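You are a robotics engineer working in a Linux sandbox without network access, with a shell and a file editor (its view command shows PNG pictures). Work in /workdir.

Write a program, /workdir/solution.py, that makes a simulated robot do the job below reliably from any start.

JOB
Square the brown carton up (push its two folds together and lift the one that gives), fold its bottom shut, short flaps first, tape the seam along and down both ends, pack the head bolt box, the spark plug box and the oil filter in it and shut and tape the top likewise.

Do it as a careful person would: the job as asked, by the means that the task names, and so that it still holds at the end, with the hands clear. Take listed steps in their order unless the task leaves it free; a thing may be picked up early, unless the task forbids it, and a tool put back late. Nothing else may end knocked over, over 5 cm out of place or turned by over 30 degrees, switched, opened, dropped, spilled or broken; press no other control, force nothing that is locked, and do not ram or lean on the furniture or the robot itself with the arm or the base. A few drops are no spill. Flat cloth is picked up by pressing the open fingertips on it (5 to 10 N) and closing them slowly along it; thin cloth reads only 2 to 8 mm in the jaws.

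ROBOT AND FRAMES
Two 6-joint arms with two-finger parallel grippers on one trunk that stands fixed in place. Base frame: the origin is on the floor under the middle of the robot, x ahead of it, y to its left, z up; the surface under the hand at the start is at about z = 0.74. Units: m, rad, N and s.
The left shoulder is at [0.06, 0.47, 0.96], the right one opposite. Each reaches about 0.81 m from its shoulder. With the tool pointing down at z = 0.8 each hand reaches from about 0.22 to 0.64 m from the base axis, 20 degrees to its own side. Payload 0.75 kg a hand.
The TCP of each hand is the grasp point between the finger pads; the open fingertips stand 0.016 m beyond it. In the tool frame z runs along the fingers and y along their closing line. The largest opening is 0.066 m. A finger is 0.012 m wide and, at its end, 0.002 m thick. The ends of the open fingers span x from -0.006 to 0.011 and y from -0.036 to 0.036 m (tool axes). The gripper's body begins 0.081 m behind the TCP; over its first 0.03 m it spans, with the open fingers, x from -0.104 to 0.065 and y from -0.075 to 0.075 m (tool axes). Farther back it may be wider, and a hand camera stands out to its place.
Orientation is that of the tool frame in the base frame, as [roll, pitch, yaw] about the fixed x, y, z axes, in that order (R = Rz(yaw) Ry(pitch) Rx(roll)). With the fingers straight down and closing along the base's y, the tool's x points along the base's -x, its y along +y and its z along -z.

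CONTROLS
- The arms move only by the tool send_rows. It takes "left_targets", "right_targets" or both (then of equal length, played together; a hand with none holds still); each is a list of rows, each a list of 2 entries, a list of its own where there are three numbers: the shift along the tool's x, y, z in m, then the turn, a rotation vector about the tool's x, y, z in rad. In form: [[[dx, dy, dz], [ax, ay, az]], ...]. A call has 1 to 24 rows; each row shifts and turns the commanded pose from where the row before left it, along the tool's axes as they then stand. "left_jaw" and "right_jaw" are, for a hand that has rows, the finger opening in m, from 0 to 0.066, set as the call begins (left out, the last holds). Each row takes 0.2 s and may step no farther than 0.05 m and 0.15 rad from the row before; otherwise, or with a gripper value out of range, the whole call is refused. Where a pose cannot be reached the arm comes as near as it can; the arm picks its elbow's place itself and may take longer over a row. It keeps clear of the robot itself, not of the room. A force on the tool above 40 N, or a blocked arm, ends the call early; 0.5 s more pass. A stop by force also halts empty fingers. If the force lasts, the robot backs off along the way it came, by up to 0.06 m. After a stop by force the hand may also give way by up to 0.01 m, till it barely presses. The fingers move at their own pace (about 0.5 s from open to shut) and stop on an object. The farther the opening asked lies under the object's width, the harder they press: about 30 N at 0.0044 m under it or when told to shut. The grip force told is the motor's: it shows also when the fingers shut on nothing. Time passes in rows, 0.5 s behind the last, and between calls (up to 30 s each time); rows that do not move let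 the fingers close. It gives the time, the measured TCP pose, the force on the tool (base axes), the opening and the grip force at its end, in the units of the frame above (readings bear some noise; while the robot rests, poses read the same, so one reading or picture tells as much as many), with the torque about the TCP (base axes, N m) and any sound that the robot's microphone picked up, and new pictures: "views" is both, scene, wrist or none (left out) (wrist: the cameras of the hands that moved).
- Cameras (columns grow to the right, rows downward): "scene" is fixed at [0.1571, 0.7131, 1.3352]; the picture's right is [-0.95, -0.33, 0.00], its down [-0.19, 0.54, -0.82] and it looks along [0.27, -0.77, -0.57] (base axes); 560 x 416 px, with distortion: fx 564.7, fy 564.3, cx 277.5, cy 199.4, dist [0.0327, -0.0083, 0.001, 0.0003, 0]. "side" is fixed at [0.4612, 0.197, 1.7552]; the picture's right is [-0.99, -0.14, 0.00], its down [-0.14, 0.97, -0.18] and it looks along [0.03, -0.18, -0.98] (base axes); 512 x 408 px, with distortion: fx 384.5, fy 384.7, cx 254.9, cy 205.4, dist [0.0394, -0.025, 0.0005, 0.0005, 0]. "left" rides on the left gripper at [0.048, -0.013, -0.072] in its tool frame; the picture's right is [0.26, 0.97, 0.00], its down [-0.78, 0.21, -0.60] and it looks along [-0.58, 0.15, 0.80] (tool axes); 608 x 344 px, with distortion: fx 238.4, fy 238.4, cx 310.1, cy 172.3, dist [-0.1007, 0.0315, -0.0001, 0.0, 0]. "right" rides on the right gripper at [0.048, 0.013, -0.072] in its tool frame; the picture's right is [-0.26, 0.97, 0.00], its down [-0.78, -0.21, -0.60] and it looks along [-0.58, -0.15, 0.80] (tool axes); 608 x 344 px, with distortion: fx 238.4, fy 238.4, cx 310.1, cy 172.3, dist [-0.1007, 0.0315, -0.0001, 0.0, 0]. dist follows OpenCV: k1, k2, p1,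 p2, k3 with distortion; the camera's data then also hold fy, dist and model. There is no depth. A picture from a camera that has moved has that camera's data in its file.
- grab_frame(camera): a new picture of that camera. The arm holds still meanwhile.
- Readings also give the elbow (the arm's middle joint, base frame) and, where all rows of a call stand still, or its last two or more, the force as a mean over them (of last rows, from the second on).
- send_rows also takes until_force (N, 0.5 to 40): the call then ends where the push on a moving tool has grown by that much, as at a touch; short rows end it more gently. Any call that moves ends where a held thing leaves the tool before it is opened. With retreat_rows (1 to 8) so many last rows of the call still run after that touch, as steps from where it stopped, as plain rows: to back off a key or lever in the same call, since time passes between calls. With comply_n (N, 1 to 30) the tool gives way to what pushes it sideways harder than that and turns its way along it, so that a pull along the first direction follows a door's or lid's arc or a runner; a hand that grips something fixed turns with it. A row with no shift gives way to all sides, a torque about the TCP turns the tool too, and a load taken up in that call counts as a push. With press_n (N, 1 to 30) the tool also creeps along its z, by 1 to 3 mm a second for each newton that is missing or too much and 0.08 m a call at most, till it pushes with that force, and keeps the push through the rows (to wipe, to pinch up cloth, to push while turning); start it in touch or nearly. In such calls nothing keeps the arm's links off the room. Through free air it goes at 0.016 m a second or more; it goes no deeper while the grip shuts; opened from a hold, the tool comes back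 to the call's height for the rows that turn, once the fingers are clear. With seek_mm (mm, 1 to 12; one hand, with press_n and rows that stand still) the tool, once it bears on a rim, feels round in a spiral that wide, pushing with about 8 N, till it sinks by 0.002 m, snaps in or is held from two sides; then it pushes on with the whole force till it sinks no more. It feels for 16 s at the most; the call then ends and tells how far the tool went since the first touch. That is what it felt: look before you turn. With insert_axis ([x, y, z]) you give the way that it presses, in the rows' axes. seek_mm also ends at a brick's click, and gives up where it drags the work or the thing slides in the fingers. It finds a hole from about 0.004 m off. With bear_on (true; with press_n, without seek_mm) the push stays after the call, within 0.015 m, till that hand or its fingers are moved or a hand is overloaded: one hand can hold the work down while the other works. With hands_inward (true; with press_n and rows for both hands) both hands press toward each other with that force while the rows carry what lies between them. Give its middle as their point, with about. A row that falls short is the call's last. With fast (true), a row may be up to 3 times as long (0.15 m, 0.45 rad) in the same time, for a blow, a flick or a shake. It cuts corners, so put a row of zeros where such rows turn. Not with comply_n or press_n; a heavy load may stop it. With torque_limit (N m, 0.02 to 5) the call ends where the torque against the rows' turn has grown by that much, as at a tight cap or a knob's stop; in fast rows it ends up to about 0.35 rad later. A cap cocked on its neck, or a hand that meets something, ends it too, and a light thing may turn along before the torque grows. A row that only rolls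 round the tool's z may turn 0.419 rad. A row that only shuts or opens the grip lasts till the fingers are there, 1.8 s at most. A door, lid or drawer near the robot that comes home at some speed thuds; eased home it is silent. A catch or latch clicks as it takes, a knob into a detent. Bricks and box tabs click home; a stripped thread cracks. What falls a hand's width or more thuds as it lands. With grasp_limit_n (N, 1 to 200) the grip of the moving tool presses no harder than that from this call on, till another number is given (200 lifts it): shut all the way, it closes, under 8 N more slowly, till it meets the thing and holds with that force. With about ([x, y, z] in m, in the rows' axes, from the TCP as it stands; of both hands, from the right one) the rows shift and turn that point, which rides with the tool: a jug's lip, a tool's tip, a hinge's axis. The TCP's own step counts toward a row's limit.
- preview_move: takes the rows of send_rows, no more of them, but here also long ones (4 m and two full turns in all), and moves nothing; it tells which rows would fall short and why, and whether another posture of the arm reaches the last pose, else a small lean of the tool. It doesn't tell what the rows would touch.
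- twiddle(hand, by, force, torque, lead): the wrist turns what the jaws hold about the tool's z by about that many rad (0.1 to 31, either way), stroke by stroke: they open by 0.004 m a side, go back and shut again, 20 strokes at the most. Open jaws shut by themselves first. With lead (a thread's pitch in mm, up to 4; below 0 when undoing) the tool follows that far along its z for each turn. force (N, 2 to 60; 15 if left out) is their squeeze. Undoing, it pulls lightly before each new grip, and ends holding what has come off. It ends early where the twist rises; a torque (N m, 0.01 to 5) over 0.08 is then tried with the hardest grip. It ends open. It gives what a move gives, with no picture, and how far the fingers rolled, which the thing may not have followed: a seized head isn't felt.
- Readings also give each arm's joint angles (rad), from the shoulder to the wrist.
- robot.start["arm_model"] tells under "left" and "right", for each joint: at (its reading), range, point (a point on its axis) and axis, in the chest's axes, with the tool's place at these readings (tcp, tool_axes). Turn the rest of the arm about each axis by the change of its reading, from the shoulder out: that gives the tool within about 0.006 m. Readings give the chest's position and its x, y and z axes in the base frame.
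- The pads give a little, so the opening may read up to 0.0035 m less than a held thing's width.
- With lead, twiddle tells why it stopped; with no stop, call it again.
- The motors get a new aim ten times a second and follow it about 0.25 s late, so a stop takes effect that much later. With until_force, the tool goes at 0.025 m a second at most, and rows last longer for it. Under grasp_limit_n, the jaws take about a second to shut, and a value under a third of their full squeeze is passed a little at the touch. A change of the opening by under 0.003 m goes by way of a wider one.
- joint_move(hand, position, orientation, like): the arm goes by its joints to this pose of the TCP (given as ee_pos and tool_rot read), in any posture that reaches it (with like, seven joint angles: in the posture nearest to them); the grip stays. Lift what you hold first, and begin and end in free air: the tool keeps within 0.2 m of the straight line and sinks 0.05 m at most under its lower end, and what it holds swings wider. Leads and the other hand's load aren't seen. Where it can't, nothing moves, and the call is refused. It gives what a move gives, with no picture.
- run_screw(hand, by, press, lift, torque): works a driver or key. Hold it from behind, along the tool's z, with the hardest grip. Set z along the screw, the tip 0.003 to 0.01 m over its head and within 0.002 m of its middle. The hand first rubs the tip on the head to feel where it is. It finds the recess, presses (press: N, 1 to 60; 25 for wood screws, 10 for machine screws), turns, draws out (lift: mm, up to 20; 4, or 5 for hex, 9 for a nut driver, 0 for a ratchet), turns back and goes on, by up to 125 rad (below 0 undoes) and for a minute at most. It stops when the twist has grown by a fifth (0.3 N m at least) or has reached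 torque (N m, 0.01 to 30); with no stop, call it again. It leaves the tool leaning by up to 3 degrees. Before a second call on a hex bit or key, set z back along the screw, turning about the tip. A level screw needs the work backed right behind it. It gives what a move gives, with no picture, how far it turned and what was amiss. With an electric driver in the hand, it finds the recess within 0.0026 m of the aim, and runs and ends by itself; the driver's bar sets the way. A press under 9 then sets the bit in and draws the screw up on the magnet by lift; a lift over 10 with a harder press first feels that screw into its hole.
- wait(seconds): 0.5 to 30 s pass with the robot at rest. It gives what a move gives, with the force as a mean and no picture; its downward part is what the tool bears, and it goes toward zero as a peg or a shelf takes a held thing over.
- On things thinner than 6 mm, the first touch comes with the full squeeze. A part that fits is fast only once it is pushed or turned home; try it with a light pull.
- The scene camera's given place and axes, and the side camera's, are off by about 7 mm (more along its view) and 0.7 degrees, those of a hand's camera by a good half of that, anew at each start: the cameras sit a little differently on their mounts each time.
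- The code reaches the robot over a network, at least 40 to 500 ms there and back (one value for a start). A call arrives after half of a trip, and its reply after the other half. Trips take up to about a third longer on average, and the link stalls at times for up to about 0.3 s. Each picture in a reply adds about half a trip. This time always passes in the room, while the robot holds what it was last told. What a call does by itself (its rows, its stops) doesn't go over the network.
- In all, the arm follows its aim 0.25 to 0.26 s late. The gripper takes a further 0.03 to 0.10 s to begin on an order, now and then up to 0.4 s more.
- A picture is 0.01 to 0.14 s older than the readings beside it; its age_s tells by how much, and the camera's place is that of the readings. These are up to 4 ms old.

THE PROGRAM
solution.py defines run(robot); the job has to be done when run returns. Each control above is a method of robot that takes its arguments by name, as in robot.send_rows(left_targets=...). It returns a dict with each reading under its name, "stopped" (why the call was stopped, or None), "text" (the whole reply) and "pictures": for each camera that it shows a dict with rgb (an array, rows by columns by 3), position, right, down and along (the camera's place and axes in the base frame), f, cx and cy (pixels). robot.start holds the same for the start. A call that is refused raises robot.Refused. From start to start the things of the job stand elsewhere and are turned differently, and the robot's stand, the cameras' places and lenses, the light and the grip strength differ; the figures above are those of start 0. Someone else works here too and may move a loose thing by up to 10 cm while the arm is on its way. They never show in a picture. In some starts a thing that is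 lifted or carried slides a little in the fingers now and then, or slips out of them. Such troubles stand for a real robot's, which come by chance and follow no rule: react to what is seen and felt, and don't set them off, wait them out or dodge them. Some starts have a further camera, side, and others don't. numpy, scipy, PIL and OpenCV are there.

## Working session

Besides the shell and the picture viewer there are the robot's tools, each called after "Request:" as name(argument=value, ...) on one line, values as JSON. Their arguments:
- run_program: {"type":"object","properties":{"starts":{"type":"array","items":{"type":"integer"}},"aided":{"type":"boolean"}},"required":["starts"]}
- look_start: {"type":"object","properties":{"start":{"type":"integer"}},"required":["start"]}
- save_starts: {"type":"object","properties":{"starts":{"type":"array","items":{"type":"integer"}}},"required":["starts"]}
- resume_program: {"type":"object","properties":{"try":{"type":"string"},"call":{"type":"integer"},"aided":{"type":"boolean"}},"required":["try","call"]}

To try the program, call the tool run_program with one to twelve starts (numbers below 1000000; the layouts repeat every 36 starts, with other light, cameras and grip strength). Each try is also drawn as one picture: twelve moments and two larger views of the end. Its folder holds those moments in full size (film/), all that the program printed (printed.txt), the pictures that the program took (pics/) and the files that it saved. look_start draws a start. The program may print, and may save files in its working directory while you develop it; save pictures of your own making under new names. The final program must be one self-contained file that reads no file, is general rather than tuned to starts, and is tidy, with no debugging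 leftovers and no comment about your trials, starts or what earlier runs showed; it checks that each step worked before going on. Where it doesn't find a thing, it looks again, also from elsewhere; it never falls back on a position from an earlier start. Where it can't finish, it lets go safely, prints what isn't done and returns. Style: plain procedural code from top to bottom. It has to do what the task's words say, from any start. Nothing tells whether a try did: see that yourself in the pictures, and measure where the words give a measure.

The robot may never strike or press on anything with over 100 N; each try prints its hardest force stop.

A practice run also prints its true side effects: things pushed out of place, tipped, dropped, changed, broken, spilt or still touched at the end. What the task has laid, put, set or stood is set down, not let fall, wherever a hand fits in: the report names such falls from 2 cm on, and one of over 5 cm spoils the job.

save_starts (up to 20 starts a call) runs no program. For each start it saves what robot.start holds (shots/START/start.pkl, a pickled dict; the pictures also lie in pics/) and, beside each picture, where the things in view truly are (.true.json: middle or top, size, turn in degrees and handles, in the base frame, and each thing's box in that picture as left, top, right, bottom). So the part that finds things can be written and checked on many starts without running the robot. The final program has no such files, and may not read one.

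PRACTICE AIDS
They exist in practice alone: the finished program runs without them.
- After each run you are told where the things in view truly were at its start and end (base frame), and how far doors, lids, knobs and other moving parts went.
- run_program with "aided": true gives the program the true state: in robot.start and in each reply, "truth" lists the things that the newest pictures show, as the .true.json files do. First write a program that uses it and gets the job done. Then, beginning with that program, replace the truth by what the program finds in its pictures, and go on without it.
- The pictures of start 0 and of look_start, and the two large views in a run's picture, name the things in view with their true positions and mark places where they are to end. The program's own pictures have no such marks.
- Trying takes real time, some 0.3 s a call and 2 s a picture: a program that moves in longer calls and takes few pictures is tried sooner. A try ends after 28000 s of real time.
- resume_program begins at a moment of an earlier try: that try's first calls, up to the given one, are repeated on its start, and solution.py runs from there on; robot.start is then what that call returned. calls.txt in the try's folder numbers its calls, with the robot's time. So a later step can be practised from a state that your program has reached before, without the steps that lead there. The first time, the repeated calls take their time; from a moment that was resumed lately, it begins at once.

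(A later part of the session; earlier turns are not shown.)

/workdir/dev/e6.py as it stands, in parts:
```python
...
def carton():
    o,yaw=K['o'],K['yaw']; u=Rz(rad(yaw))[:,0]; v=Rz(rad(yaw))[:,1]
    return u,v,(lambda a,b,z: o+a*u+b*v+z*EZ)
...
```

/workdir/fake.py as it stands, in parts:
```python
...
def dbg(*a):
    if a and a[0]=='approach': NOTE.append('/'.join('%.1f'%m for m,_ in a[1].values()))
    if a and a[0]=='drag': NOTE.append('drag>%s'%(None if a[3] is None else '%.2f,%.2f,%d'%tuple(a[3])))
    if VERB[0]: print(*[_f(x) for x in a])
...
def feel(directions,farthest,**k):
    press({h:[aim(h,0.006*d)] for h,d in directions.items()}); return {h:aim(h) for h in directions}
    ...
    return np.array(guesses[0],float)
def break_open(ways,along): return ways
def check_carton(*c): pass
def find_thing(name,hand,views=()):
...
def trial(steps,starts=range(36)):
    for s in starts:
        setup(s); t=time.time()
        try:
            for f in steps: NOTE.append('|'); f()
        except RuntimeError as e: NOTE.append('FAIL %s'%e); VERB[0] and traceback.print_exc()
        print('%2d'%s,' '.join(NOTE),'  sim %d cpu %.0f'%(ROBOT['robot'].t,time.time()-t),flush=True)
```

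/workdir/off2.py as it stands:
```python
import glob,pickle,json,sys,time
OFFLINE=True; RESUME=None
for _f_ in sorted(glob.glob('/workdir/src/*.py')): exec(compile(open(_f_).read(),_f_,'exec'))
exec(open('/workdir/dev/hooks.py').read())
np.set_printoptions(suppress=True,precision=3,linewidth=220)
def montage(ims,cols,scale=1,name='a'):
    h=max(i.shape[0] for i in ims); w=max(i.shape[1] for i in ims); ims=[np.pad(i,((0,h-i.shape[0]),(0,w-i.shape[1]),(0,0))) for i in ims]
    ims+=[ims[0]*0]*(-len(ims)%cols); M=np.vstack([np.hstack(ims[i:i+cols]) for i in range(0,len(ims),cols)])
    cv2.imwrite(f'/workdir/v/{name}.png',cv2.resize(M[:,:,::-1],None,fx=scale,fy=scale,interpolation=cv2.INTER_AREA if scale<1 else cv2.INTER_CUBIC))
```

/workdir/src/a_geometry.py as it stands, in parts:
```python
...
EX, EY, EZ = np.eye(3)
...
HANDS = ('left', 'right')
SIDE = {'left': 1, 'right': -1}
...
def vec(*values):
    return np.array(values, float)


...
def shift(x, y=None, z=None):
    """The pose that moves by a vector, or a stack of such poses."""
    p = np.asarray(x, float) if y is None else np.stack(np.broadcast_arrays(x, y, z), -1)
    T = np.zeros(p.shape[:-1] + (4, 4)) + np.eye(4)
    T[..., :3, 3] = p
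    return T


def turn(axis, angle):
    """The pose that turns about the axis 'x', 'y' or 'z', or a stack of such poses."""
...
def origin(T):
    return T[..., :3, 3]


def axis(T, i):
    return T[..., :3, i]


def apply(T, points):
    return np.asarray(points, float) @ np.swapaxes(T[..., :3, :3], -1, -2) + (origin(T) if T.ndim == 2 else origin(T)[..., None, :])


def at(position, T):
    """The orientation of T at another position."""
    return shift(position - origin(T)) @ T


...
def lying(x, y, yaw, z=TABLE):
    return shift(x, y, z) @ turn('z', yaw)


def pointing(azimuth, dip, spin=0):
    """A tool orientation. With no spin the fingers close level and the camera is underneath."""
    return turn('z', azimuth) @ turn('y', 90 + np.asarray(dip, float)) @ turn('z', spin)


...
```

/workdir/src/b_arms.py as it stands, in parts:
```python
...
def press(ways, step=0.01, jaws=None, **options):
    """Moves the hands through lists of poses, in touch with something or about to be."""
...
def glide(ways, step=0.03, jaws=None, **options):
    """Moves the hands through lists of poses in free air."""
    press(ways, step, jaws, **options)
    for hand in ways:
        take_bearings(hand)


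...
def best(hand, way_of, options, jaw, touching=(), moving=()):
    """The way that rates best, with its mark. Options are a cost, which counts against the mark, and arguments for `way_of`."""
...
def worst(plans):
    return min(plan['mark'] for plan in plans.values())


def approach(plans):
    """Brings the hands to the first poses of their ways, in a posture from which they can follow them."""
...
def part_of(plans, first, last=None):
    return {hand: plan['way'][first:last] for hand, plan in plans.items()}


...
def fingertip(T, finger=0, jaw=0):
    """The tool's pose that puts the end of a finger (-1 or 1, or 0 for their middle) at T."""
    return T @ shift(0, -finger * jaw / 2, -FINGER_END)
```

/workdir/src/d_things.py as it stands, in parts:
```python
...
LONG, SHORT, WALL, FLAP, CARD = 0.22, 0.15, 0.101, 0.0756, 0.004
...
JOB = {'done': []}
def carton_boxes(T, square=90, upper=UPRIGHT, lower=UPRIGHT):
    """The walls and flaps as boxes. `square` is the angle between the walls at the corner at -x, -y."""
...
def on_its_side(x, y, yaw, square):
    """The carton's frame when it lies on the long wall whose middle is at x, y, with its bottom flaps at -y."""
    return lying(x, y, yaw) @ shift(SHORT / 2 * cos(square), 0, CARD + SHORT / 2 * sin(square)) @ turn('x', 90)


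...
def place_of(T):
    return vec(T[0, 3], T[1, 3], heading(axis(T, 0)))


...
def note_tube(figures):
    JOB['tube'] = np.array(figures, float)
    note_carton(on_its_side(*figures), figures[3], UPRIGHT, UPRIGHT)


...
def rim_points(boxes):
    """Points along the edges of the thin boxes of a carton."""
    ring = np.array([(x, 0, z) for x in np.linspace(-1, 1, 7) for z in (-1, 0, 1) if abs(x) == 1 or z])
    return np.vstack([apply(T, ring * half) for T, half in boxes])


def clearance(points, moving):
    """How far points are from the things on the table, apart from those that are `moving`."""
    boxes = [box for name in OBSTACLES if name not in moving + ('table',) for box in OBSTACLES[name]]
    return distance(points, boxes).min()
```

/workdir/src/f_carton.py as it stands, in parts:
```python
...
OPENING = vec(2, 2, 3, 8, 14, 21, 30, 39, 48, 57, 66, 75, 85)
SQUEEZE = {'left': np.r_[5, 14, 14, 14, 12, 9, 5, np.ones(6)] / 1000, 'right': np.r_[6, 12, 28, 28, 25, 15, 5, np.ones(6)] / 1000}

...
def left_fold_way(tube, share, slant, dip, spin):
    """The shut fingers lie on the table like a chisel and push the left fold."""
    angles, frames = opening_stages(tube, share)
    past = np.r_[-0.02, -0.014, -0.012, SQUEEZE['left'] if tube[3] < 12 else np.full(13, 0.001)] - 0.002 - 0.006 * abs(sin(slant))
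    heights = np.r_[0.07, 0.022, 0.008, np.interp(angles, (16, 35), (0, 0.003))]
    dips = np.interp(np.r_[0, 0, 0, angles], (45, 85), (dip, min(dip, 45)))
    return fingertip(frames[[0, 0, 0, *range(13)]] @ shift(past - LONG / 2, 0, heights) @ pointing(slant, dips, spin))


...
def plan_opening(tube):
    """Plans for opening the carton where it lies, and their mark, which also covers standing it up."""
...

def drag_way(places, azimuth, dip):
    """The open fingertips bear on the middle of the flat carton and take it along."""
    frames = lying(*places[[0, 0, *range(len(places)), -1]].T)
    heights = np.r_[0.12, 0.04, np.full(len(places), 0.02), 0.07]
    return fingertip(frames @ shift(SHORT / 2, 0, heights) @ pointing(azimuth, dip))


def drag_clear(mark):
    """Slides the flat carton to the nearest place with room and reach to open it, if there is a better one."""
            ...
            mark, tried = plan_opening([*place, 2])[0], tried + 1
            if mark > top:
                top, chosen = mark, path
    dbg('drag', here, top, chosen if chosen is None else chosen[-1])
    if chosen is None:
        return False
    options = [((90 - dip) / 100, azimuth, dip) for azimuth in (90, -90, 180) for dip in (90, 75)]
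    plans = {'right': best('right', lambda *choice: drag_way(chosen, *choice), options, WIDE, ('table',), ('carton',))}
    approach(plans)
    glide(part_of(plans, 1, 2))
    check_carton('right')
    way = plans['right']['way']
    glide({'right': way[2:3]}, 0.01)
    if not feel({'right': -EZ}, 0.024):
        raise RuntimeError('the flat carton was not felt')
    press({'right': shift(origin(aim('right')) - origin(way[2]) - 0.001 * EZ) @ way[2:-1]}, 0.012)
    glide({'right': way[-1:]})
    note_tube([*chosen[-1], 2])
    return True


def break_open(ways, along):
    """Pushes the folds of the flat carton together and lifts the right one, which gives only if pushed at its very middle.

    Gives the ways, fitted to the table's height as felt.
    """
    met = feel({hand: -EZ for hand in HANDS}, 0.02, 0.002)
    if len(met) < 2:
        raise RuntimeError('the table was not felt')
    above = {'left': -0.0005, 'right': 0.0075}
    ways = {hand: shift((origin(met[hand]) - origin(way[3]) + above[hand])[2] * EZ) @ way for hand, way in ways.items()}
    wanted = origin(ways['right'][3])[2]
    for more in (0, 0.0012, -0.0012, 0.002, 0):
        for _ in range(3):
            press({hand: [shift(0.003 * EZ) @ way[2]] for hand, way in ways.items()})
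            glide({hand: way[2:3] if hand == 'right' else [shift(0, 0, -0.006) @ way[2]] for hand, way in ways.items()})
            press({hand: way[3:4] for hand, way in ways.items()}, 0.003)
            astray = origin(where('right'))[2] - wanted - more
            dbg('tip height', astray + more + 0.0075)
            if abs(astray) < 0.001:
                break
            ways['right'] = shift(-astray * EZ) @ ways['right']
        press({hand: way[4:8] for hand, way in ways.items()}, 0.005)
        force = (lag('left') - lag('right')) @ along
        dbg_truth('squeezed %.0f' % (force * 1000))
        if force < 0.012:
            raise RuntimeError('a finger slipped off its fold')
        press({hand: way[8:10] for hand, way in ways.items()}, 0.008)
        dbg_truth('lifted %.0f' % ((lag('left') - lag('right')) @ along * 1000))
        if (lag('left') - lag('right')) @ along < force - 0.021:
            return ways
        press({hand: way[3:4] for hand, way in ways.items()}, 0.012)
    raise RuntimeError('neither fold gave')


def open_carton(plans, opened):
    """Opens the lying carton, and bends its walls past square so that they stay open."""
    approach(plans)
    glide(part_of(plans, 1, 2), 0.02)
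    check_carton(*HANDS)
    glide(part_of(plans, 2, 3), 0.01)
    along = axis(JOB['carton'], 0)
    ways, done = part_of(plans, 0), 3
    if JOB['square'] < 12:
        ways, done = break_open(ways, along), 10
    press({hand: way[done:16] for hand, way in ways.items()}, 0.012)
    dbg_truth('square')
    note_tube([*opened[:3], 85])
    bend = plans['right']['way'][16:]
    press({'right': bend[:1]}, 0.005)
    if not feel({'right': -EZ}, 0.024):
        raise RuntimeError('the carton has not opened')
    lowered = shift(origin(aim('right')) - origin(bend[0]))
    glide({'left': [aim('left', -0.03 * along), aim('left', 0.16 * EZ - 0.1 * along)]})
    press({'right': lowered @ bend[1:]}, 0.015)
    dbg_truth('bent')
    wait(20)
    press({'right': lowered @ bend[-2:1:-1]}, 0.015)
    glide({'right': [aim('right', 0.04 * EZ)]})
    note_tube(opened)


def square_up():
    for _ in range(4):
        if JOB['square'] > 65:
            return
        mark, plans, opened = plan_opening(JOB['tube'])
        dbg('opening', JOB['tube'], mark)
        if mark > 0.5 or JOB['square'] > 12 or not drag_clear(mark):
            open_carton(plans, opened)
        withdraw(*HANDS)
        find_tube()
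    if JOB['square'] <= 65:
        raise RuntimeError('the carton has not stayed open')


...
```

Request:
run_program(starts=[0,21,34], aided=true)

```text
start 0: the program ran to its end; ended at 225 s after 124 calls; force stops 0; side effects: parts carton right is still touched; parts carton back is still touched; parts carton is still touched; picture: runs/061_start0/film.png
truly, at the start (base frame, m): brown carton middle [0.434, -0.055, 0.742], turned -100.0 degrees; head bolt box middle [0.543, 0.262, 0.763], turned -105.0 degrees; brown carton inside top [0.39, -0.047, 0.818], turned -100.0 degrees; spark plug box middle [0.465, 0.282, 0.761], turned -105.0 degrees; oil filter middle [0.389, 0.302, 0.775], turned -105.0 degrees; order board middle [0.46, 0.283, 0.749], turned -105.0 degrees; brown carton back bottom flap middle [0.321, -0.187, 0.751], turned to 0.0 degrees (shut 90.0, open 0.0); brown carton front bottom flap middle [0.346, -0.039, 0.742], turned to 0.0 degrees (shut 90.0, open 0.0); brown carton left bottom flap middle [0.356, -0.005, 0.748], turned to 0.0 degrees (shut 90.0, open 0.0); brown carton back wall middle [0.408, -0.202, 0.751], turned to 178.0 degrees (shut 90.0, open 0.0); brown carton left wall middle [0.44, -0.02, 0.748], turned to 2.0 degrees (shut 90.0, open 0.0); brown carton back top flap middle [0.496, -0.217, 0.751], turned to 0.0 degrees (shut 90.0, open 0.0); brown carton left top flap middle [0.524, -0.035, 0.748], turned to 0.0 degrees (shut 90.0, open 0.0); brown carton front top flap middle [0.521, -0.07, 0.742], turned to 0.0 degrees (shut 90.0, open 0.0)
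truly, at the end (base frame, m): brown carton middle [0.445, -0.052, 0.744], turned -102.0 degrees; head bolt box middle [0.543, 0.262, 0.763], turned -105.0 degrees; brown carton inside top [0.401, -0.044, 0.82], turned -102.0 degrees; spark plug box middle [0.465, 0.282, 0.761], turned -105.0 degrees; oil filter middle [0.389, 0.302, 0.775], turned -105.0 degrees; brown carton left wall middle [0.452, -0.018, 0.752], turned to 3.1 degrees (shut 90.0, open 0.0); brown carton back wall middle [0.414, -0.199, 0.753], turned to 176.9 degrees (shut 90.0, open 0.0); brown carton left bottom flap middle [0.369, 0.0, 0.752], turned to 0.0 degrees (shut 90.0, open 0.0); brown carton left top flap middle [0.535, -0.035, 0.752], turned to 0.0 degrees (shut 90.0, open 0.0); brown carton back bottom flap middle [0.327, -0.181, 0.753], turned to 0.0 degrees (shut 90.0, open 0.0); brown carton back top flap middle [0.501, -0.217, 0.753], turned to 0.0 degrees (shut 90.0, open 0.0); red tape gun middle [0.447, -0.394, 0.769], turned 0.0 degrees; brown carton front bottom flap middle [0.358, -0.034, 0.744], turned to 0.4 degrees (shut 90.0, open 0.0); brown carton front top flap middle [0.532, -0.07, 0.744], turned to 0.1 degrees (shut 90.0, open 0.0); order board middle [0.46, 0.283, 0.749], turned -105.0 degrees; leaflet middle [0.766, -0.135, 0.873], turned -88.0 degrees
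truly, parts that move: brown carton back bottom flap turns from 90 (shut) to 0 (open) degrees: 0 at the start, 0 to 0 on the way, 0 at the end; brown carton front bottom flap turns from 90 (shut) to 0 (open) degrees: 0 at the start, 0 to 0.4 on the way, 0.4 at the end; brown carton left bottom flap turns from 90 (shut) to 0 (open) degrees: 0 at the start, 0 to 0 on the way, 0 at the end; brown carton back wall turns from 90 (shut) to 0 (open) degrees: 178 at the start, 166.4 to 178 on the way, 176.9 at the end; brown carton left wall turns from 90 (shut) to 0 (open) degrees: 2 at the start, 2 to 13.6 on the way, 3.1 at the end; brown carton back top flap turns from 90 (shut) to 0 (open) degrees: 0 at the start, 0 to 0 on the way, 0 at the end; brown carton left top flap turns from 90 (shut) to 0 (open) degrees: 0 at the start, 0 to 0 on the way, 0 at the end; brown carton front top flap turns from 90 (shut) to 0 (open) degrees: 0 at the start, 0 to 0.1 on the way, 0.1 at the end
ns, opened)
    ~~~~~~~~~~~^^^^^^^^^^^^^^^
  File "solution.py", line 1221, in open_carton
    ways, done = break_open(ways, along), 10
                 ~~~~~~~~~~^^^^^^^^^^^^^
  File "solution.py", line 1209, in break_open
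    raise RuntimeError('neither fold gave')
RuntimeError: neither fold gave

start 21: the program ran to its end; ended at 324 s after 132 calls; force stops 0; side effects: none; picture: runs/061_start21/film.png
truly, at the start (base frame, m): brown carton middle [0.465, -0.21, 0.742], turned -98.0 degrees; head bolt box middle [0.413, 0.058, 0.763], turned 78.0 degrees; brown carton inside top [0.421, -0.204, 0.818], turned -98.0 degrees; spark plug box middle [0.491, 0.042, 0.761], turned 78.0 degrees; oil filter middle [0.568, 0.026, 0.775], turned 78.0 degrees; order board middle [0.496, 0.041, 0.749], turned 78.0 degrees; brown carton left bottom flap middle [0.385, -0.164, 0.748], turned to 0.0 degrees (shut 90.0, open 0.0); brown carton front bottom flap middle [0.377, -0.198, 0.742], turned to 0.0 degrees (shut 90.0, open 0.0); brown carton back bottom flap middle [0.357, -0.347, 0.751], turned to 0.0 degrees (shut 90.0, open 0.0); brown carton left wall middle [0.47, -0.175, 0.748], turned to 2.0 degrees (shut 90.0, open 0.0); brown carton back wall middle [0.445, -0.358, 0.751], turned to 178.0 degrees (shut 90.0, open 0.0); brown carton right bottom flap middle [0.356, -0.382, 0.744], turned to -0.0 degrees (shut 90.0, open 0.0); brown carton right wall middle [0.44, -0.393, 0.744], turned to 2.0 degrees (shut 90.0, open 0.0); brown carton left top flap middle [0.554, -0.186, 0.748], turned to 0.0 degrees (shut 90.0, open 0.0); brown carton front top flap middle [0.553, -0.222, 0.742], turned to 0.0 degrees (shut 90.0, open 0.0); brown carton back top flap middle [0.533, -0.37, 0.751], turned to 0.0 degrees (shut 90.0, open 0.0)
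truly, at the end (base frame, m): head bolt box middle [0.413, 0.058, 0.763], turned 78.0 degrees; brown carton inside top [0.351, -0.168, 0.818], turned -107.0 degrees; spark plug box middle [0.491, 0.042, 0.761], turned 78.0 degrees; oil filter middle [0.568, 0.026, 0.775], turned 78.0 degrees; brown carton front bottom flap middle [0.309, -0.155, 0.742], turned to 0.1 degrees (shut 90.0, open 0.0); brown carton back bottom flap middle [0.266, -0.299, 0.751], turned to 0.0 degrees (shut 90.0, open 0.0); brown carton left bottom flap middle [0.323, -0.123, 0.748], turned to 0.0 degrees (shut 90.0, open 0.0); brown carton back top flap middle [0.436, -0.35, 0.751], turned to 0.0 degrees (shut 90.0, open 0.0); brown carton back wall middle [0.351, -0.325, 0.751], turned to 178.0 degrees (shut 90.0, open 0.0); brown carton right bottom flap middle [0.259, -0.334, 0.744], turned to -0.0 degrees (shut 90.0, open 0.0); brown carton right top flap middle [0.422, -0.383, 0.744], turned to -0.0 degrees (shut 90.0, open 0.0); brown carton right wall middle [0.34, -0.358, 0.744], turned to 2.0 degrees (shut 90.0, open 0.0); brown carton front top flap middle [0.479, -0.207, 0.742], turned to 0.0 degrees (shut 90.0, open 0.0); brown carton left wall middle [0.404, -0.148, 0.748], turned to 2.0 degrees (shut 90.0, open 0.0); brown carton left top flap middle [0.485, -0.172, 0.748], turned to 0.0 degrees (shut 90.0, open 0.0); red tape gun middle [0.448, -0.57, 0.769], turned 0.0 degrees
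truly, parts that move: brown carton left bottom flap turns from 90 (shut) to 0 (open) degrees: 0 at the start, 0 to 0 on the way, 0 at the end; brown carton front bottom flap turns from 90 (shut) to 0 (open) degrees: 0 at the start, 0 to 0.1 on the way, 0.1 at the end; brown carton back bottom flap turns from 90 (shut) to 0 (open) degrees: 0 at the start, 0 to 0 on the way, 0 at the end; brown carton left wall turns from 90 (shut) to 0 (open) degrees: 2 at the start, 2 to 2 on the way, 2 at the end; brown carton back wall turns from 90 (shut) to 0 (open) degrees: 178 at the start, 178 to 178 on the way, 178 at the end; brown carton right bottom flap turns from 90 (shut) to 0 (open) degrees: -0 at the start, -0 to -0 on the way, -0 at the end; brown carton right wall turns from 90 (shut) to 0 (open) degrees: 2 at the start, 2 to 2 on the way, 2 at the end; brown carton left top flap turns from 90 (shut) to 0 (open) degrees: 0 at the start, 0 to 0 on the way, 0 at the end
Traceback (most recent call last):
  File "solution.py", line 1399, in stages
    f(); dbg_mark(n)
    ~^^
  File "solution.py", line 1250, in square_up
    raise RuntimeError('the carton has not stayed open')
RuntimeError: the carton has not stayed open

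start 34: the program ran to its end; ended at 206 s after 120 calls; force stops 0; side effects: none; picture: runs/061_start34/film.png
truly, at the start (base frame, m): brown carton middle [0.404, -0.112, 0.742], turned -119.0 degrees; head bolt box middle [0.36, 0.18, 0.763], turned 158.0 degrees; brown carton inside top [0.365, -0.09, 0.818], turned -119.0 degrees; spark plug box middle [0.389, 0.254, 0.761], turned 158.0 degrees; oil filter middle [0.418, 0.328, 0.775], turned 159.0 degrees; brown carton front bottom flap middle [0.326, -0.069, 0.742], turned to 0.0 degrees (shut 90.0, open 0.0); brown carton left bottom flap middle [0.346, -0.04, 0.748], turned to 0.0 degrees (shut 90.0, open 0.0); brown carton left wall middle [0.421, -0.081, 0.748], turned to 2.0 degrees (shut 90.0, open 0.0); brown carton back bottom flap middle [0.254, -0.201, 0.751], turned to 0.0 degrees (shut 90.0, open 0.0); brown carton back wall middle [0.332, -0.243, 0.751], turned to 178.0 degrees (shut 90.0, open 0.0); brown carton left top flap middle [0.495, -0.122, 0.748], turned to 0.0 degrees (shut 90.0, open 0.0); order board middle [0.391, 0.259, 0.749], turned 159.0 degrees; brown carton front top flap middle [0.482, -0.154, 0.742], turned to 0.0 degrees (shut 90.0, open 0.0); brown carton back top flap middle [0.41, -0.286, 0.751], turned to 0.0 degrees (shut 90.0, open 0.0); leaflet middle [0.694, -0.026, 0.873], turned -105.0 degrees
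truly, at the end (base frame, m): brown carton middle [0.413, -0.086, 0.742], turned -108.0 degrees; head bolt box middle [0.36, 0.18, 0.763], turned 158.0 degrees; brown carton inside top [0.37, -0.072, 0.818], turned -108.0 degrees; spark plug box middle [0.389, 0.254, 0.761], turned 158.0 degrees; oil filter middle [0.418, 0.328, 0.775], turned 159.0 degrees; brown carton front bottom flap middle [0.328, -0.059, 0.742], turned to 0.1 degrees (shut 90.0, open 0.0); brown carton left bottom flap middle [0.343, -0.027, 0.748], turned to 0.0 degrees (shut 90.0, open 0.0); brown carton back bottom flap middle [0.282, -0.201, 0.751], turned to 0.0 degrees (shut 90.0, open 0.0); brown carton back top flap middle [0.451, -0.256, 0.751], turned to 0.0 degrees (shut 90.0, open 0.0); brown carton back wall middle [0.367, -0.229, 0.751], turned to 178.0 degrees (shut 90.0, open 0.0); brown carton left wall middle [0.424, -0.053, 0.748], turned to 2.0 degrees (shut 90.0, open 0.0); brown carton front top flap middle [0.497, -0.114, 0.742], turned to 0.0 degrees (shut 90.0, open 0.0); brown carton left top flap middle [0.505, -0.079, 0.748], turned to 0.0 degrees (shut 90.0, open 0.0); leaflet middle [0.694, -0.026, 0.873], turned -105.0 degrees; red tape gun middle [0.428, -0.511, 0.769], turned 8.0 degrees; order board middle [0.391, 0.259, 0.749], turned 159.0 degrees
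truly, parts that move: brown carton front bottom flap turns from 90 (shut) to 0 (open) degrees: 0 at the start, 0 to 0.1 on the way, 0.1 at the end; brown carton left bottom flap turns from 90 (shut) to 0 (open) degrees: 0 at the start, 0 to 0 on the way, 0 at the end; brown carton left wall turns from 90 (shut) to 0 (open) degrees: 2 at the start, 2 to 2 on the way, 2 at the end; brown carton back bottom flap turns from 90 (shut) to 0 (open) degrees: 0 at the start, 0 to 0 on the way, 0 at the end; brown carton back wall turns from 90 (shut) to 0 (open) degrees: 178 at the start, 178 to 178 on the way, 178 at the end; brown carton left top flap turns from 90 (shut) to 0 (open) degrees: 0 at the start, 0 to 0 on the way, 0 at the end; brown carton front top flap turns from 90 (shut) to 0 (open) degrees: 0 at the start, 0 to 0 on the way, 0 at the end; brown carton back top flap turns from 90 (shut) to 0 (open) degrees: 0 at the start, 0 to 0 on the way, 0 at the end
Traceback (most recent call last):
  File "solution.py", line 1399, in stages
    f(); dbg_mark(n)
    ~^^
  File "solution.py", line 1250, in square_up
    raise RuntimeError('the carton has not stayed open')
RuntimeError: the carton has not stayed open
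```

```bash
cd /workdir && cat > lg.sh <<'E'
#!/bin/bash
# lg.sh run [from-pattern] : short logs
for d in /workdir/runs/$1*; do echo "== $(basename $d)"; awk -v p="${2:-.}" '$0~p{f=1} f' $d/log.txt | grep -v -E '^  \.[0-9]+ t.*g[0-9.]+$|^  File|^    |^Traceback|^calibrated|^THING' | sed 's/ (the readings are.*//' | cut -c1-${W:-150}; done
E
chmod +x lg.sh; ./lg.sh 061
```

```text
== 061_start0
LEAFLET [ 0.677 -0.145  1.75 ] [ 0.774 -0.142] true ((0.766 -0.135 0.873) 2) [0.383]
MARK survey 62 real 140 s cpu 8
opening [   0.438   -0.058 -100.451    2.   ] 0.5401
approach {left:(0.7908 (0 64 90)) right:(0.7155 (90))}
CHECK [-0.676 -2.391  0.189] share 0.9483
tip height 0.005169
tip height 0.008859
tip height 0.006465
## squeezed 38 (0.446 -0.045 0.75) -102 4 bB=0 bT=0 bw=178 fB=0 fT=0 lB=0 lT=0 lw=2
## lifted 22 (0.443 -0.046 0.761) -101 10 bB=0 bT=0 bw=178 fB=0 fT=0 lB=0 lT=0 lw=2
tip height 0.008753
## squeezed 37 (0.447 -0.048 0.744) -102 1 bB=0 bT=0 bw=167 fB=0 fT=0 lB=0 lT=0 lw=12
## lifted 21 (0.444 -0.049 0.758) -101 6 bB=0 bT=0 bw=169 fB=0 fT=0 lB=0 lT=0 lw=10
tip height 0.00627
## squeezed 38 (0.449 -0.046 0.75) -102 4 bB=0 bT=0 bw=178 fB=0 fT=0 lB=0 lT=0 lw=2
## lifted 22 (0.445 -0.048 0.762) -102 10 bB=0 bT=0 bw=178 fB=0 fT=0 lB=0 lT=0 lw=2
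tip height 0.008956
## squeezed 36 (0.45 -0.047 0.742) -102 0 bB=0 bT=0 bw=167 fB=0 fT=0 lB=0 lT=0 lw=12
## lifted 20 (0.446 -0.049 0.755) -102 6 bB=0 bT=0 bw=168 fB=0 fT=0 lB=0 lT=0 lw=11
tip height 0.007762
## squeezed 36 (0.45 -0.05 0.744) -102 1 bB=0 bT=0 bw=167 fB=0 fT=0 lB=0 lT=0 lw=12
## lifted 20 (0.448 -0.05 0.755) -102 5 bB=0 bT=0 bw=166 fB=0 fT=0 lB=0 lT=0 lw=13
RuntimeError: neither fold gave

== 061_start21
LEAFLET [ 0.657 -0.27   1.75 ] [ 0.754 -0.267] true ((0.768 -0.251 0.873) 0) [0.357]
MARK survey 70 real 178 s cpu 11
opening [  0.459  -0.217 -98.535   2.   ] -1.582
drag [  0.459  -0.217 -98.535] 0.4708 [  0.361  -0.18  -86.   ]
approach {right:(1 (90 90))}
CHECK [ 0.339  0.15  -0.068] share 0.9824
CARTON [   0.425   -0.2   -105.156    2.056] doubt [0.2 0.2 0.1 0.1] share 1 fits 1
##  None None None bB=0 bT=0 bw=178 fB=0 fT=0 lB=0 lT=0 lw=2 rB=0 rT=0 rw=2
opening [   0.425   -0.2   -105.156    2.056] -1.456
drag [   0.425   -0.2   -105.156] 0.4708 [  0.361  -0.18  -86.   ]
approach {right:(1 (90 90))}
CHECK [ 1.102 -0.173 -0.381] share 0.9776
CARTON [   0.403   -0.188 -106.18     2.139] doubt [0.2 0.2 0.1 0.1] share 1 fits 1
##  None None None bB=0 bT=0 bw=178 fB=0 fT=0 lB=0 lT=0 lw=2 rB=0 rT=0 rw=2
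opening [   0.403   -0.188 -106.18     2.139] -0.9974
drag [   0.403   -0.188 -106.18 ] 0.524 [  0.341  -0.18  -86.   ]
approach {right:(1 (90 90))}
CHECK [ 0.654  0.519 -0.332] share 0.9543
CARTON [   0.395   -0.187 -107.437    2.227] doubt [0.2 0.2 0.1 0.1] share 0.9931 fits 1
##  None None None bB=0 bT=0 bw=178 fB=0 fT=0 lB=0 lT=0 lw=2 rB=0 rT=0 rw=2
opening [   0.395   -0.187 -107.437    2.227] -0.9849
drag [   0.395   -0.187 -107.437] 0.524 [  0.341  -0.18  -86.   ]
approach {right:(1 (90 90))}
CHECK [ 0.914  1.122 -0.478] share 0.9524
CARTON [   0.387   -0.187 -107.294    2.189] doubt [0.2 0.2 0.1 0.1] share 1 fits 1
##  None None None bB=0 bT=0 bw=178 fB=0 fT=0 lB=0 lT=0 lw=2 rB=0 rT=0 rw=2
RuntimeError: the carton has not stayed open

== 061_start34
LEAFLET [  0.615  -0.005 -14.875] [ 0.708 -0.03 ] true ((0.694 -0.026 0.873) -15) [0.382]
MARK survey 59 real 140 s cpu 10
opening [   0.407   -0.113 -118.454    2.   ] -1.399
drag [   0.407   -0.113 -118.454] 0.7908 [  0.379  -0.08  -86.   ]
approach {right:(1 (90 90))}
CHECK [ 0.08   2.709 -0.247] share 0.9775
CARTON [   0.413   -0.089 -108.443    1.822] doubt [0.1 0.2 0.1 0.1] share 1 fits 1
##  (0.41 -0.087 0.742) -109 0 bB=0 bT=0 bw=178 fB=0 fT=0 lB=0 lT=0 lw=2
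opening [   0.413   -0.089 -108.443    1.822] 0.04987
drag [   0.413   -0.089 -108.443] 0.7908 [  0.379  -0.08  -86.   ]
approach {right:(1 (90 90))}
CHECK [ 0.439  1.112 -0.203] share 0.9948
CARTON [   0.415   -0.088 -107.775    1.949] doubt [0.1 0.2 0.1 0.1] share 0.9974 fits 1
##  (0.412 -0.087 0.742) -108 0 bB=0 bT=0 bw=178 fB=0 fT=0 lB=0 lT=0 lw=2
opening [   0.415   -0.088 -107.775    1.949] 0.08493
drag [   0.415   -0.088 -107.775] 0.7908 [  0.379  -0.08  -86.   ]
approach {right:(1 (90 90))}
CHECK [ 0.105  2.04  -0.305] share 0.9798
CARTON [   0.415   -0.088 -107.808    1.953] doubt [0.1 0.2 0.1 0.1] share 0.9974 fits 1
##  (0.412 -0.087 0.742) -108 0 bB=0 bT=0 bw=178 fB=0 fT=0 lB=0 lT=0 lw=2
opening [   0.415   -0.088 -107.808    1.953] 0.07997
drag [   0.415   -0.088 -107.808] 0.7908 [  0.379  -0.08  -86.   ]
approach {right:(1 (90 90))}
CHECK [ 0.235  1.426 -0.263] share 0.9846
CARTON [   0.416   -0.087 -107.628    1.961] doubt [0.1 0.2 0.1 0.1] share 1 fits 1
##  (0.413 -0.086 0.742) -108 0 bB=0 bT=0 bw=178 fB=0 fT=0 lB=0 lT=0 lw=2
RuntimeError: the carton has not stayed open
```

```bash
cd /workdir && awk '/^CHECK/{c++} c==1||c==2' runs/061_start34/log.txt | grep -E '^  \.' | grep ' r ' | head -24 | cut -c1-90; awk '/^CHECK/{c++} c==1' runs/061_start21/log.txt | grep -E '^  \.' | head -9 | cut -c1-90; awk '/^tip height 0.00776/{c++} c==1' runs/061_start0/log.txt | head -4 | cut -c1-170
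```

```text
  .64 t143 r [ 0.372 -0.179  0.775] e[ 0  0 -1] r[0 0 0] F[2 2 4] g66.1
  .65 t144 r [ 0.371 -0.178  0.773] e[-1  1  0] r[0 0 0] F[-8 -6  2] g66.1
  .66 t145 r [ 0.371 -0.178  0.77 ] e[-1  1  0] r[0 0 0] F[-7 -6  3] g65.8
  .67 t146 r [ 0.372 -0.177  0.77 ] e[0 2 3] r[0 0 0] F[-4 -5  7] g65.8
  .68 t148 r [ 0.386 -0.154  0.769] e[1 1 3] r[ 0  0 -1] F[-9 -9  6] g66.1
  .69 t149 r [ 0.385 -0.153  0.83 ] e[0 2 4] r[0 0 0] F[-1  0 -5] g66.1
  .72 t155 r [ 0.376 -0.2    1.006] e[ 0  0 -1] r[0 0 0] F[ 0  0 -6] g66.1
  .75 t159 r [ 0.389 -0.161  0.873] e[-1 -1 -3] r[0 0 0] F[2 2 5] g66.1
  .76 t160 r [ 0.39  -0.158  0.798] e[1 2 2] r[0 0 0] F[1 2 2] g66.1
  .79 t161 r [ 0.389 -0.161  0.776] e[ 0 -1  0] r[0 0 0] F[1 2 3] g66.1
  .80 t162 r [ 0.39  -0.159  0.772] e[ 1  1 -1] r[0 0 0] F[-6 -6  3] g66.1
  .81 t163 r [ 0.392 -0.157  0.77 ] e[3 3 0] r[1 0 0] F[-1  0  4] g66.1
  .82 t164 r [ 0.392 -0.157  0.77 ] e[3 3 3] r[1 0 0] F[-3 -2  9] g66.1
  .83 t164 r [ 0.393 -0.157  0.77 ] e[3 3 6] r[ 1 -1  0] F[-7 -6 14] g66.1
  .84 t167 r [ 0.386 -0.152  0.77 ] e[2 3 7] r[ 0  0 -1] F[-11  -9  15] g66.1
  .85 t168 r [ 0.385 -0.153  0.827] e[1 2 1] r[0 0 0] F[-1 -2 -6] g66.1
  .88 t172 r [ 0.377 -0.2    1.007] e[ 0 -1  1] r[0 0 0] F[ 0  0 -5] g66.1
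  .91 t176 r [ 0.391 -0.161  0.873] e[-1 -2 -3] r[0 0 0] F[0 0 3] g66.1
  .92 t177 r [ 0.392 -0.159  0.796] e[0 0 0] r[0 0 0] F[2 3 4] g66.1
  .75 t200 r [ 0.447 -0.292  0.775] e[-1 -1 -1] r[0 0 0] F[2 2 4] g66.0
  .76 t201 r [ 0.448 -0.291  0.772] e[ 0  0 -1] r[0 0 0] F[-10  -4   2] g66.0
  .77 t202 r [ 0.449 -0.29   0.77 ] e[1 1 0] r[0 0 0] F[-6 -2  4] g66.0
  .78 t203 r [ 0.45 -0.29  0.77] e[2 1 3] r[0 0 0] F[-5 -2  9] g66.0
  .79 t206 r [ 0.37  -0.256  0.77 ] e[ 3 -1  4] r[ 0 -1  0] F[ 9  6 -4] g66.0
  .80 t208 r [ 0.367 -0.256  0.827] e[ 1 -1  1] r[0 0 0] F[-2 -1 -6] g66.0
  .81 t211 l [ 0.234 -0.193  0.958] e[ 1 -2 -3] r[0 0 0] F[-4 20 -1] g66.0
  .83 t215 r [ 0.424 -0.307  0.998] e[0 0 0] r[1 0 0] F[-1  1 -6] g66.0
  .86 t233 r [ 0.406 -0.275  0.874] e[ 1 -2 -2] r[-1  0  0] F[2 0 4] g66.0
tip height 0.007762
  .120 t221 l [0.47  0.063 0.757] e[13 16  1] r[ 1 -1  1] F[ 9  6 -1] g0.0 r [ 0.402 -0.278  0.801] e[  1 -18  -6] r[-2  1 -1] F[ -4 -18  -5] g66.0
## squeezed 36 (0.45 -0.05 0.744) -102 1 bB=0 bT=0 bw=167 fB=0 fT=0 lB=0 lT=0 lw=12
  .122 t223 l [0.468 0.063 0.756] e[10 13 -1] r[1 0 1] F[15 -4 -7] g0.0 r [ 0.4   -0.274  0.842] e[ 1 -6 -2] r[-1  0  0] F[-3 -6 -6] g66.0
```

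```bash
cd /workdir
python3 - <<'E'
p='src/f_carton.py'; s=open(p).read()
s=s.replace("""SQUEEZE = {'left': np.r_[5, 14, 14, 14, 12, 9, 5, np.ones(6)] / 1000, 'right': np.r_[6, 12, 28, 28, 25, 15, 5, np.ones(6)] / 1000}""",
"""SQUEEZE = {'left': vec(5, 14, 14, 14, 13, 13, 12, 11, 9, 6, 4, 3, 3) / 1000, 'right': vec(6, 12, 28, 28, 25, 21, 16, 13, 9, 6, 4, 3, 3) / 1000}""")
s=s.replace("np.full(13, 0.001)","np.full(13, 0.003)")
s=s.replace("'right': 0.0075}","'right': 0.0085}").replace("for more in (0, 0.0012, -0.0012, 0.002, 0):\n        for _ in range(3):","for more in (0, 0.001, -0.001, 0.0018, 0):\n        for _ in range(4):")
s=s.replace("astray + more + 0.0075","astray + more + 0.0085").replace("if abs(astray) < 0.001:","if abs(astray) < 0.0008:").replace("shift(-astray * EZ) @ ways['right']","shift(-0.7 * astray * EZ) @ ways['right']")
s=s.replace("< force - 0.021:","< force - 0.004:")
a=s.index("def drag_way"); b=s.index("def break_open")
s=s[:a]+'''def edge_way(hand, places, across, slant, dip, spin):
    """The shut fingers hold the left or the right edge of the flat carton while it slides through its places."""
    frames = lying(*places[[0, 0, 0, *range(len(places)), -1, -1]].T)
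    gaps = np.r_[0.014, 0.013, 0.012, np.full(len(places), -0.003), 0.008, 0.012] - 0.003 * (abs(across) > WALL / 2)
    heights = np.r_[0.09, 0.025, 0.01, np.zeros(len(places)), 0.003, 0.08]
    return fingertip(frames @ shift(SHORT / 2, across, heights) @ turn('z', 90 - 90 * SIDE[hand])
                     @ shift(-(LONG + SHORT) / 2 - gaps, 0, 0) @ pointing(slant, dip, spin))


def plan_sliding(places):
    options = [(abs(across) + abs(slant) / 400 + abs(dip - 72) / 300, across, slant, dip, spin)
               for across in (0, -0.04, 0.04, -0.08, 0.08, -0.11, 0.11) for slant in (0, 35, -35) for dip in (72, 88, 55) for spin in (90, -90)]
    return {hand: best(hand, lambda *choice: edge_way(hand, places, *choice), options, 0, ('table',), ('carton',)) for hand in HANDS}


def plan_new_place(mark):
    """Plans for sliding the flat carton to a place with more room and reach to open it, and that place."""
    here = JOB['tube'][:3]
    outline_points = rim_points(carton_boxes(on_its_side(0, 0, 0, 2), 2))
    tightest = min(clearance(apply(lying(*here, 0), outline_points), ('carton',)), 0.01) - 0.002
    places = np.array(list(product(np.arange(JOB['near edge'] + 0.045, 0.48, 0.02), np.arange(-0.26, 0.03, 0.02), range(-102, -60, 8))))
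    costs = (4 * np.linalg.norm(places[:, :2] - vec(0.38, -0.07), axis=1) + np.linalg.norm(places[:, :2] - here[:2], axis=1)
             + np.abs(places[:, 2] + 86) / 150 + 4 * np.maximum(JOB['near edge'] + 0.09 - places[:, 0], 0))
    top, chosen, tried = mark + 0.1, (None, None), 0
    for place in places[np.argsort(costs)]:
        if top > 0.7 - tried / 200 or tried > 80:
            break
        path = np.linspace(here, place, 5)
        swept = apply(lying(*path.T, 0), outline_points)
        if clearance(swept[-1], ('carton',)) > 0.012 and clearance(swept, ('carton',)) > tightest:
            mark, tried = plan_opening([*place, 2])[0], tried + 1
            if mark > top:
                plans = plan_sliding(path)
                if min(mark, 3 * worst(plans)) > top:
                    top, chosen = min(mark, 3 * worst(plans)), (plans, place)
    dbg('drag', here, top, chosen[1])
    return chosen


def feel_table(plans, above):
    """Lowers the hands beside the flat carton. Gives their ways, fitted so that they meet it so far above the table."""
    approach(plans)
    glide(part_of(plans, 1, 2), 0.02)
    check_carton(*HANDS)
    glide(part_of(plans, 2, 3), 0.01)
    met = feel({hand: -EZ for hand in HANDS}, 0.022, 0.002)
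    if len(met) < 2:
        raise RuntimeError('the table was not felt')
    return {hand: shift((origin(met[hand]) - origin(way[3]) + above[hand])[2] * EZ) @ way for hand, way in part_of(plans, 0).items()}


def slide(plans, place):
    ways = feel_table(plans, {'left': 0.0005, 'right': 0.004})
    press({hand: [at(origin(way[2]) * vec(1, 1, 0) + origin(way[3]) * EZ, way[2]), way[3]] for hand, way in ways.items()}, 0.004)
    press({hand: way[4:-2] for hand, way in ways.items()}, 0.012)
    press({hand: way[-2:] for hand, way in ways.items()}, 0.015)
    note_tube([*place, 2])


'''+s[b:]
s=s.replace('''def break_open(ways, along):
    """Pushes the folds of the flat carton together and lifts the right one, which gives only if pushed at its very middle.

    Gives the ways, fitted to the table's height as felt.
    """
    met = feel({hand: -EZ for hand in HANDS}, 0.02, 0.002)
    if len(met) < 2:
        raise RuntimeError('the table was not felt')
    above = {'left': -0.0005, 'right': 0.0085}
    ways = {hand: shift((origin(met[hand]) - origin(way[3]) + above[hand])[2] * EZ) @ way for hand, way in ways.items()}
''','''def break_open(plans, along):
    """Pushes the folds of the flat carton together and lifts the right one, which gives only if pushed at its very middle."""
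    ways = feel_table(plans, {'left': -0.0005, 'right': 0.0085})
''')
s=s.replace('''    approach(plans)
    glide(part_of(plans, 1, 2), 0.02)
    check_carton(*HANDS)
    glide(part_of(plans, 2, 3), 0.01)
    along = axis(JOB['carton'], 0)
    ways, done = part_of(plans, 0), 3
    if JOB['square'] < 12:
        ways, done = break_open(ways, along), 10
    press({hand: way[done:16] for hand, way in ways.items()}, 0.012)
''','''    along = axis(JOB['carton'], 0)
    if JOB['square'] < 12:
        press({hand: way[10:16] for hand, way in break_open(plans, along).items()}, 0.012)
    else:
        approach(plans)
        press(part_of(plans, 1, 16), 0.012)
''')
s=s.replace('''        if mark > 0.5 or JOB['square'] > 12 or not drag_clear(mark):
            open_carton(plans, opened)
''','''        sliding, place = plan_new_place(mark) if mark < 0.5 and JOB['square'] < 12 else (None, None)
        if sliding:
            slide(sliding, place)
        else:
            open_carton(plans, opened)
''')
open(p,'w').write(s)
p='fake.py'; s=open(p).read()
s=s.replace("def break_open(ways,along): return ways\n","def break_open(plans,along): return feel_table(plans,{'left':0,'right':0.008})\n")
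open(p,'w').write(s)
E
cat > f1.py <<'E'
exec(open('/workdir/fake.py').read())
def show(): NOTE.append('%.2f,%.2f,%d'%tuple(place_of(JOB['carton'])))
trial([square_up,stand_up,show],range(int(sys.argv[1]),36,2))
E
export OMP_NUM_THREADS=1 OPENBLAS_NUM_THREADS=1; (timeout 550 python3 f1.py 0 > /tmp/o0 2>&1 & timeout 550 python3 f1.py 1 > /tmp/o1 2>&1; wait); sort -n /tmp/o0 /tmp/o1
```

```text
                                             ~~~~~~~~~~^^^^^^^^^^^^^^
    met = feel({hand: -EZ for hand in HANDS}, 0.022, 0.002)
    met = feel({hand: -EZ for hand in HANDS}, 0.022, 0.002)
    open_carton(plans, opened)
    press({hand: way[10:16] for hand, way in break_open(plans, along).items()}, 0.012)
    slide(sliding, place)
    trial([square_up,stand_up,show],range(int(sys.argv[1]),36,2))
    trial([square_up,stand_up,show],range(int(sys.argv[1]),36,2))
    ways = feel_table(plans, {'left': 0.0005, 'right': 0.004})
    ~~~~~^^^^^^^^^^^^^^^^
    ~~~~~^^^^^^^^^^^^^^^^^^^^^^^^^^^^^^^^^^^^^^^^^^^^^^^^^^^^^^^^
    ~~~~~^^^^^^^^^^^^^^^^^^^^^^^^^^^^^^^^^^^^^^^^^^^^^^^^^^^^^^^^
    ~~~~~~~~~~~^^^^^^^^^^^^^^^
  File "/workdir/f1.py", line 3, in <module>
  File "/workdir/f1.py", line 3, in <module>
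  File "/workdir/src/f_carton.py", line 107, in feel_table
  File "/workdir/src/f_carton.py", line 107, in feel_table
  File "/workdir/src/f_carton.py", line 114, in slide
  File "/workdir/src/f_carton.py", line 152, in open_carton
  File "/workdir/src/f_carton.py", line 180, in square_up
  File "/workdir/src/f_carton.py", line 182, in square_up
  File "<string>", line 39, in break_open
  File "<string>", line 57, in trial
  File "<string>", line 57, in trial
Traceback (most recent call last):
Traceback (most recent call last):
TypeError: feel() takes 2 positional arguments but 3 were given
TypeError: feel() takes 2 positional arguments but 3 were given
```

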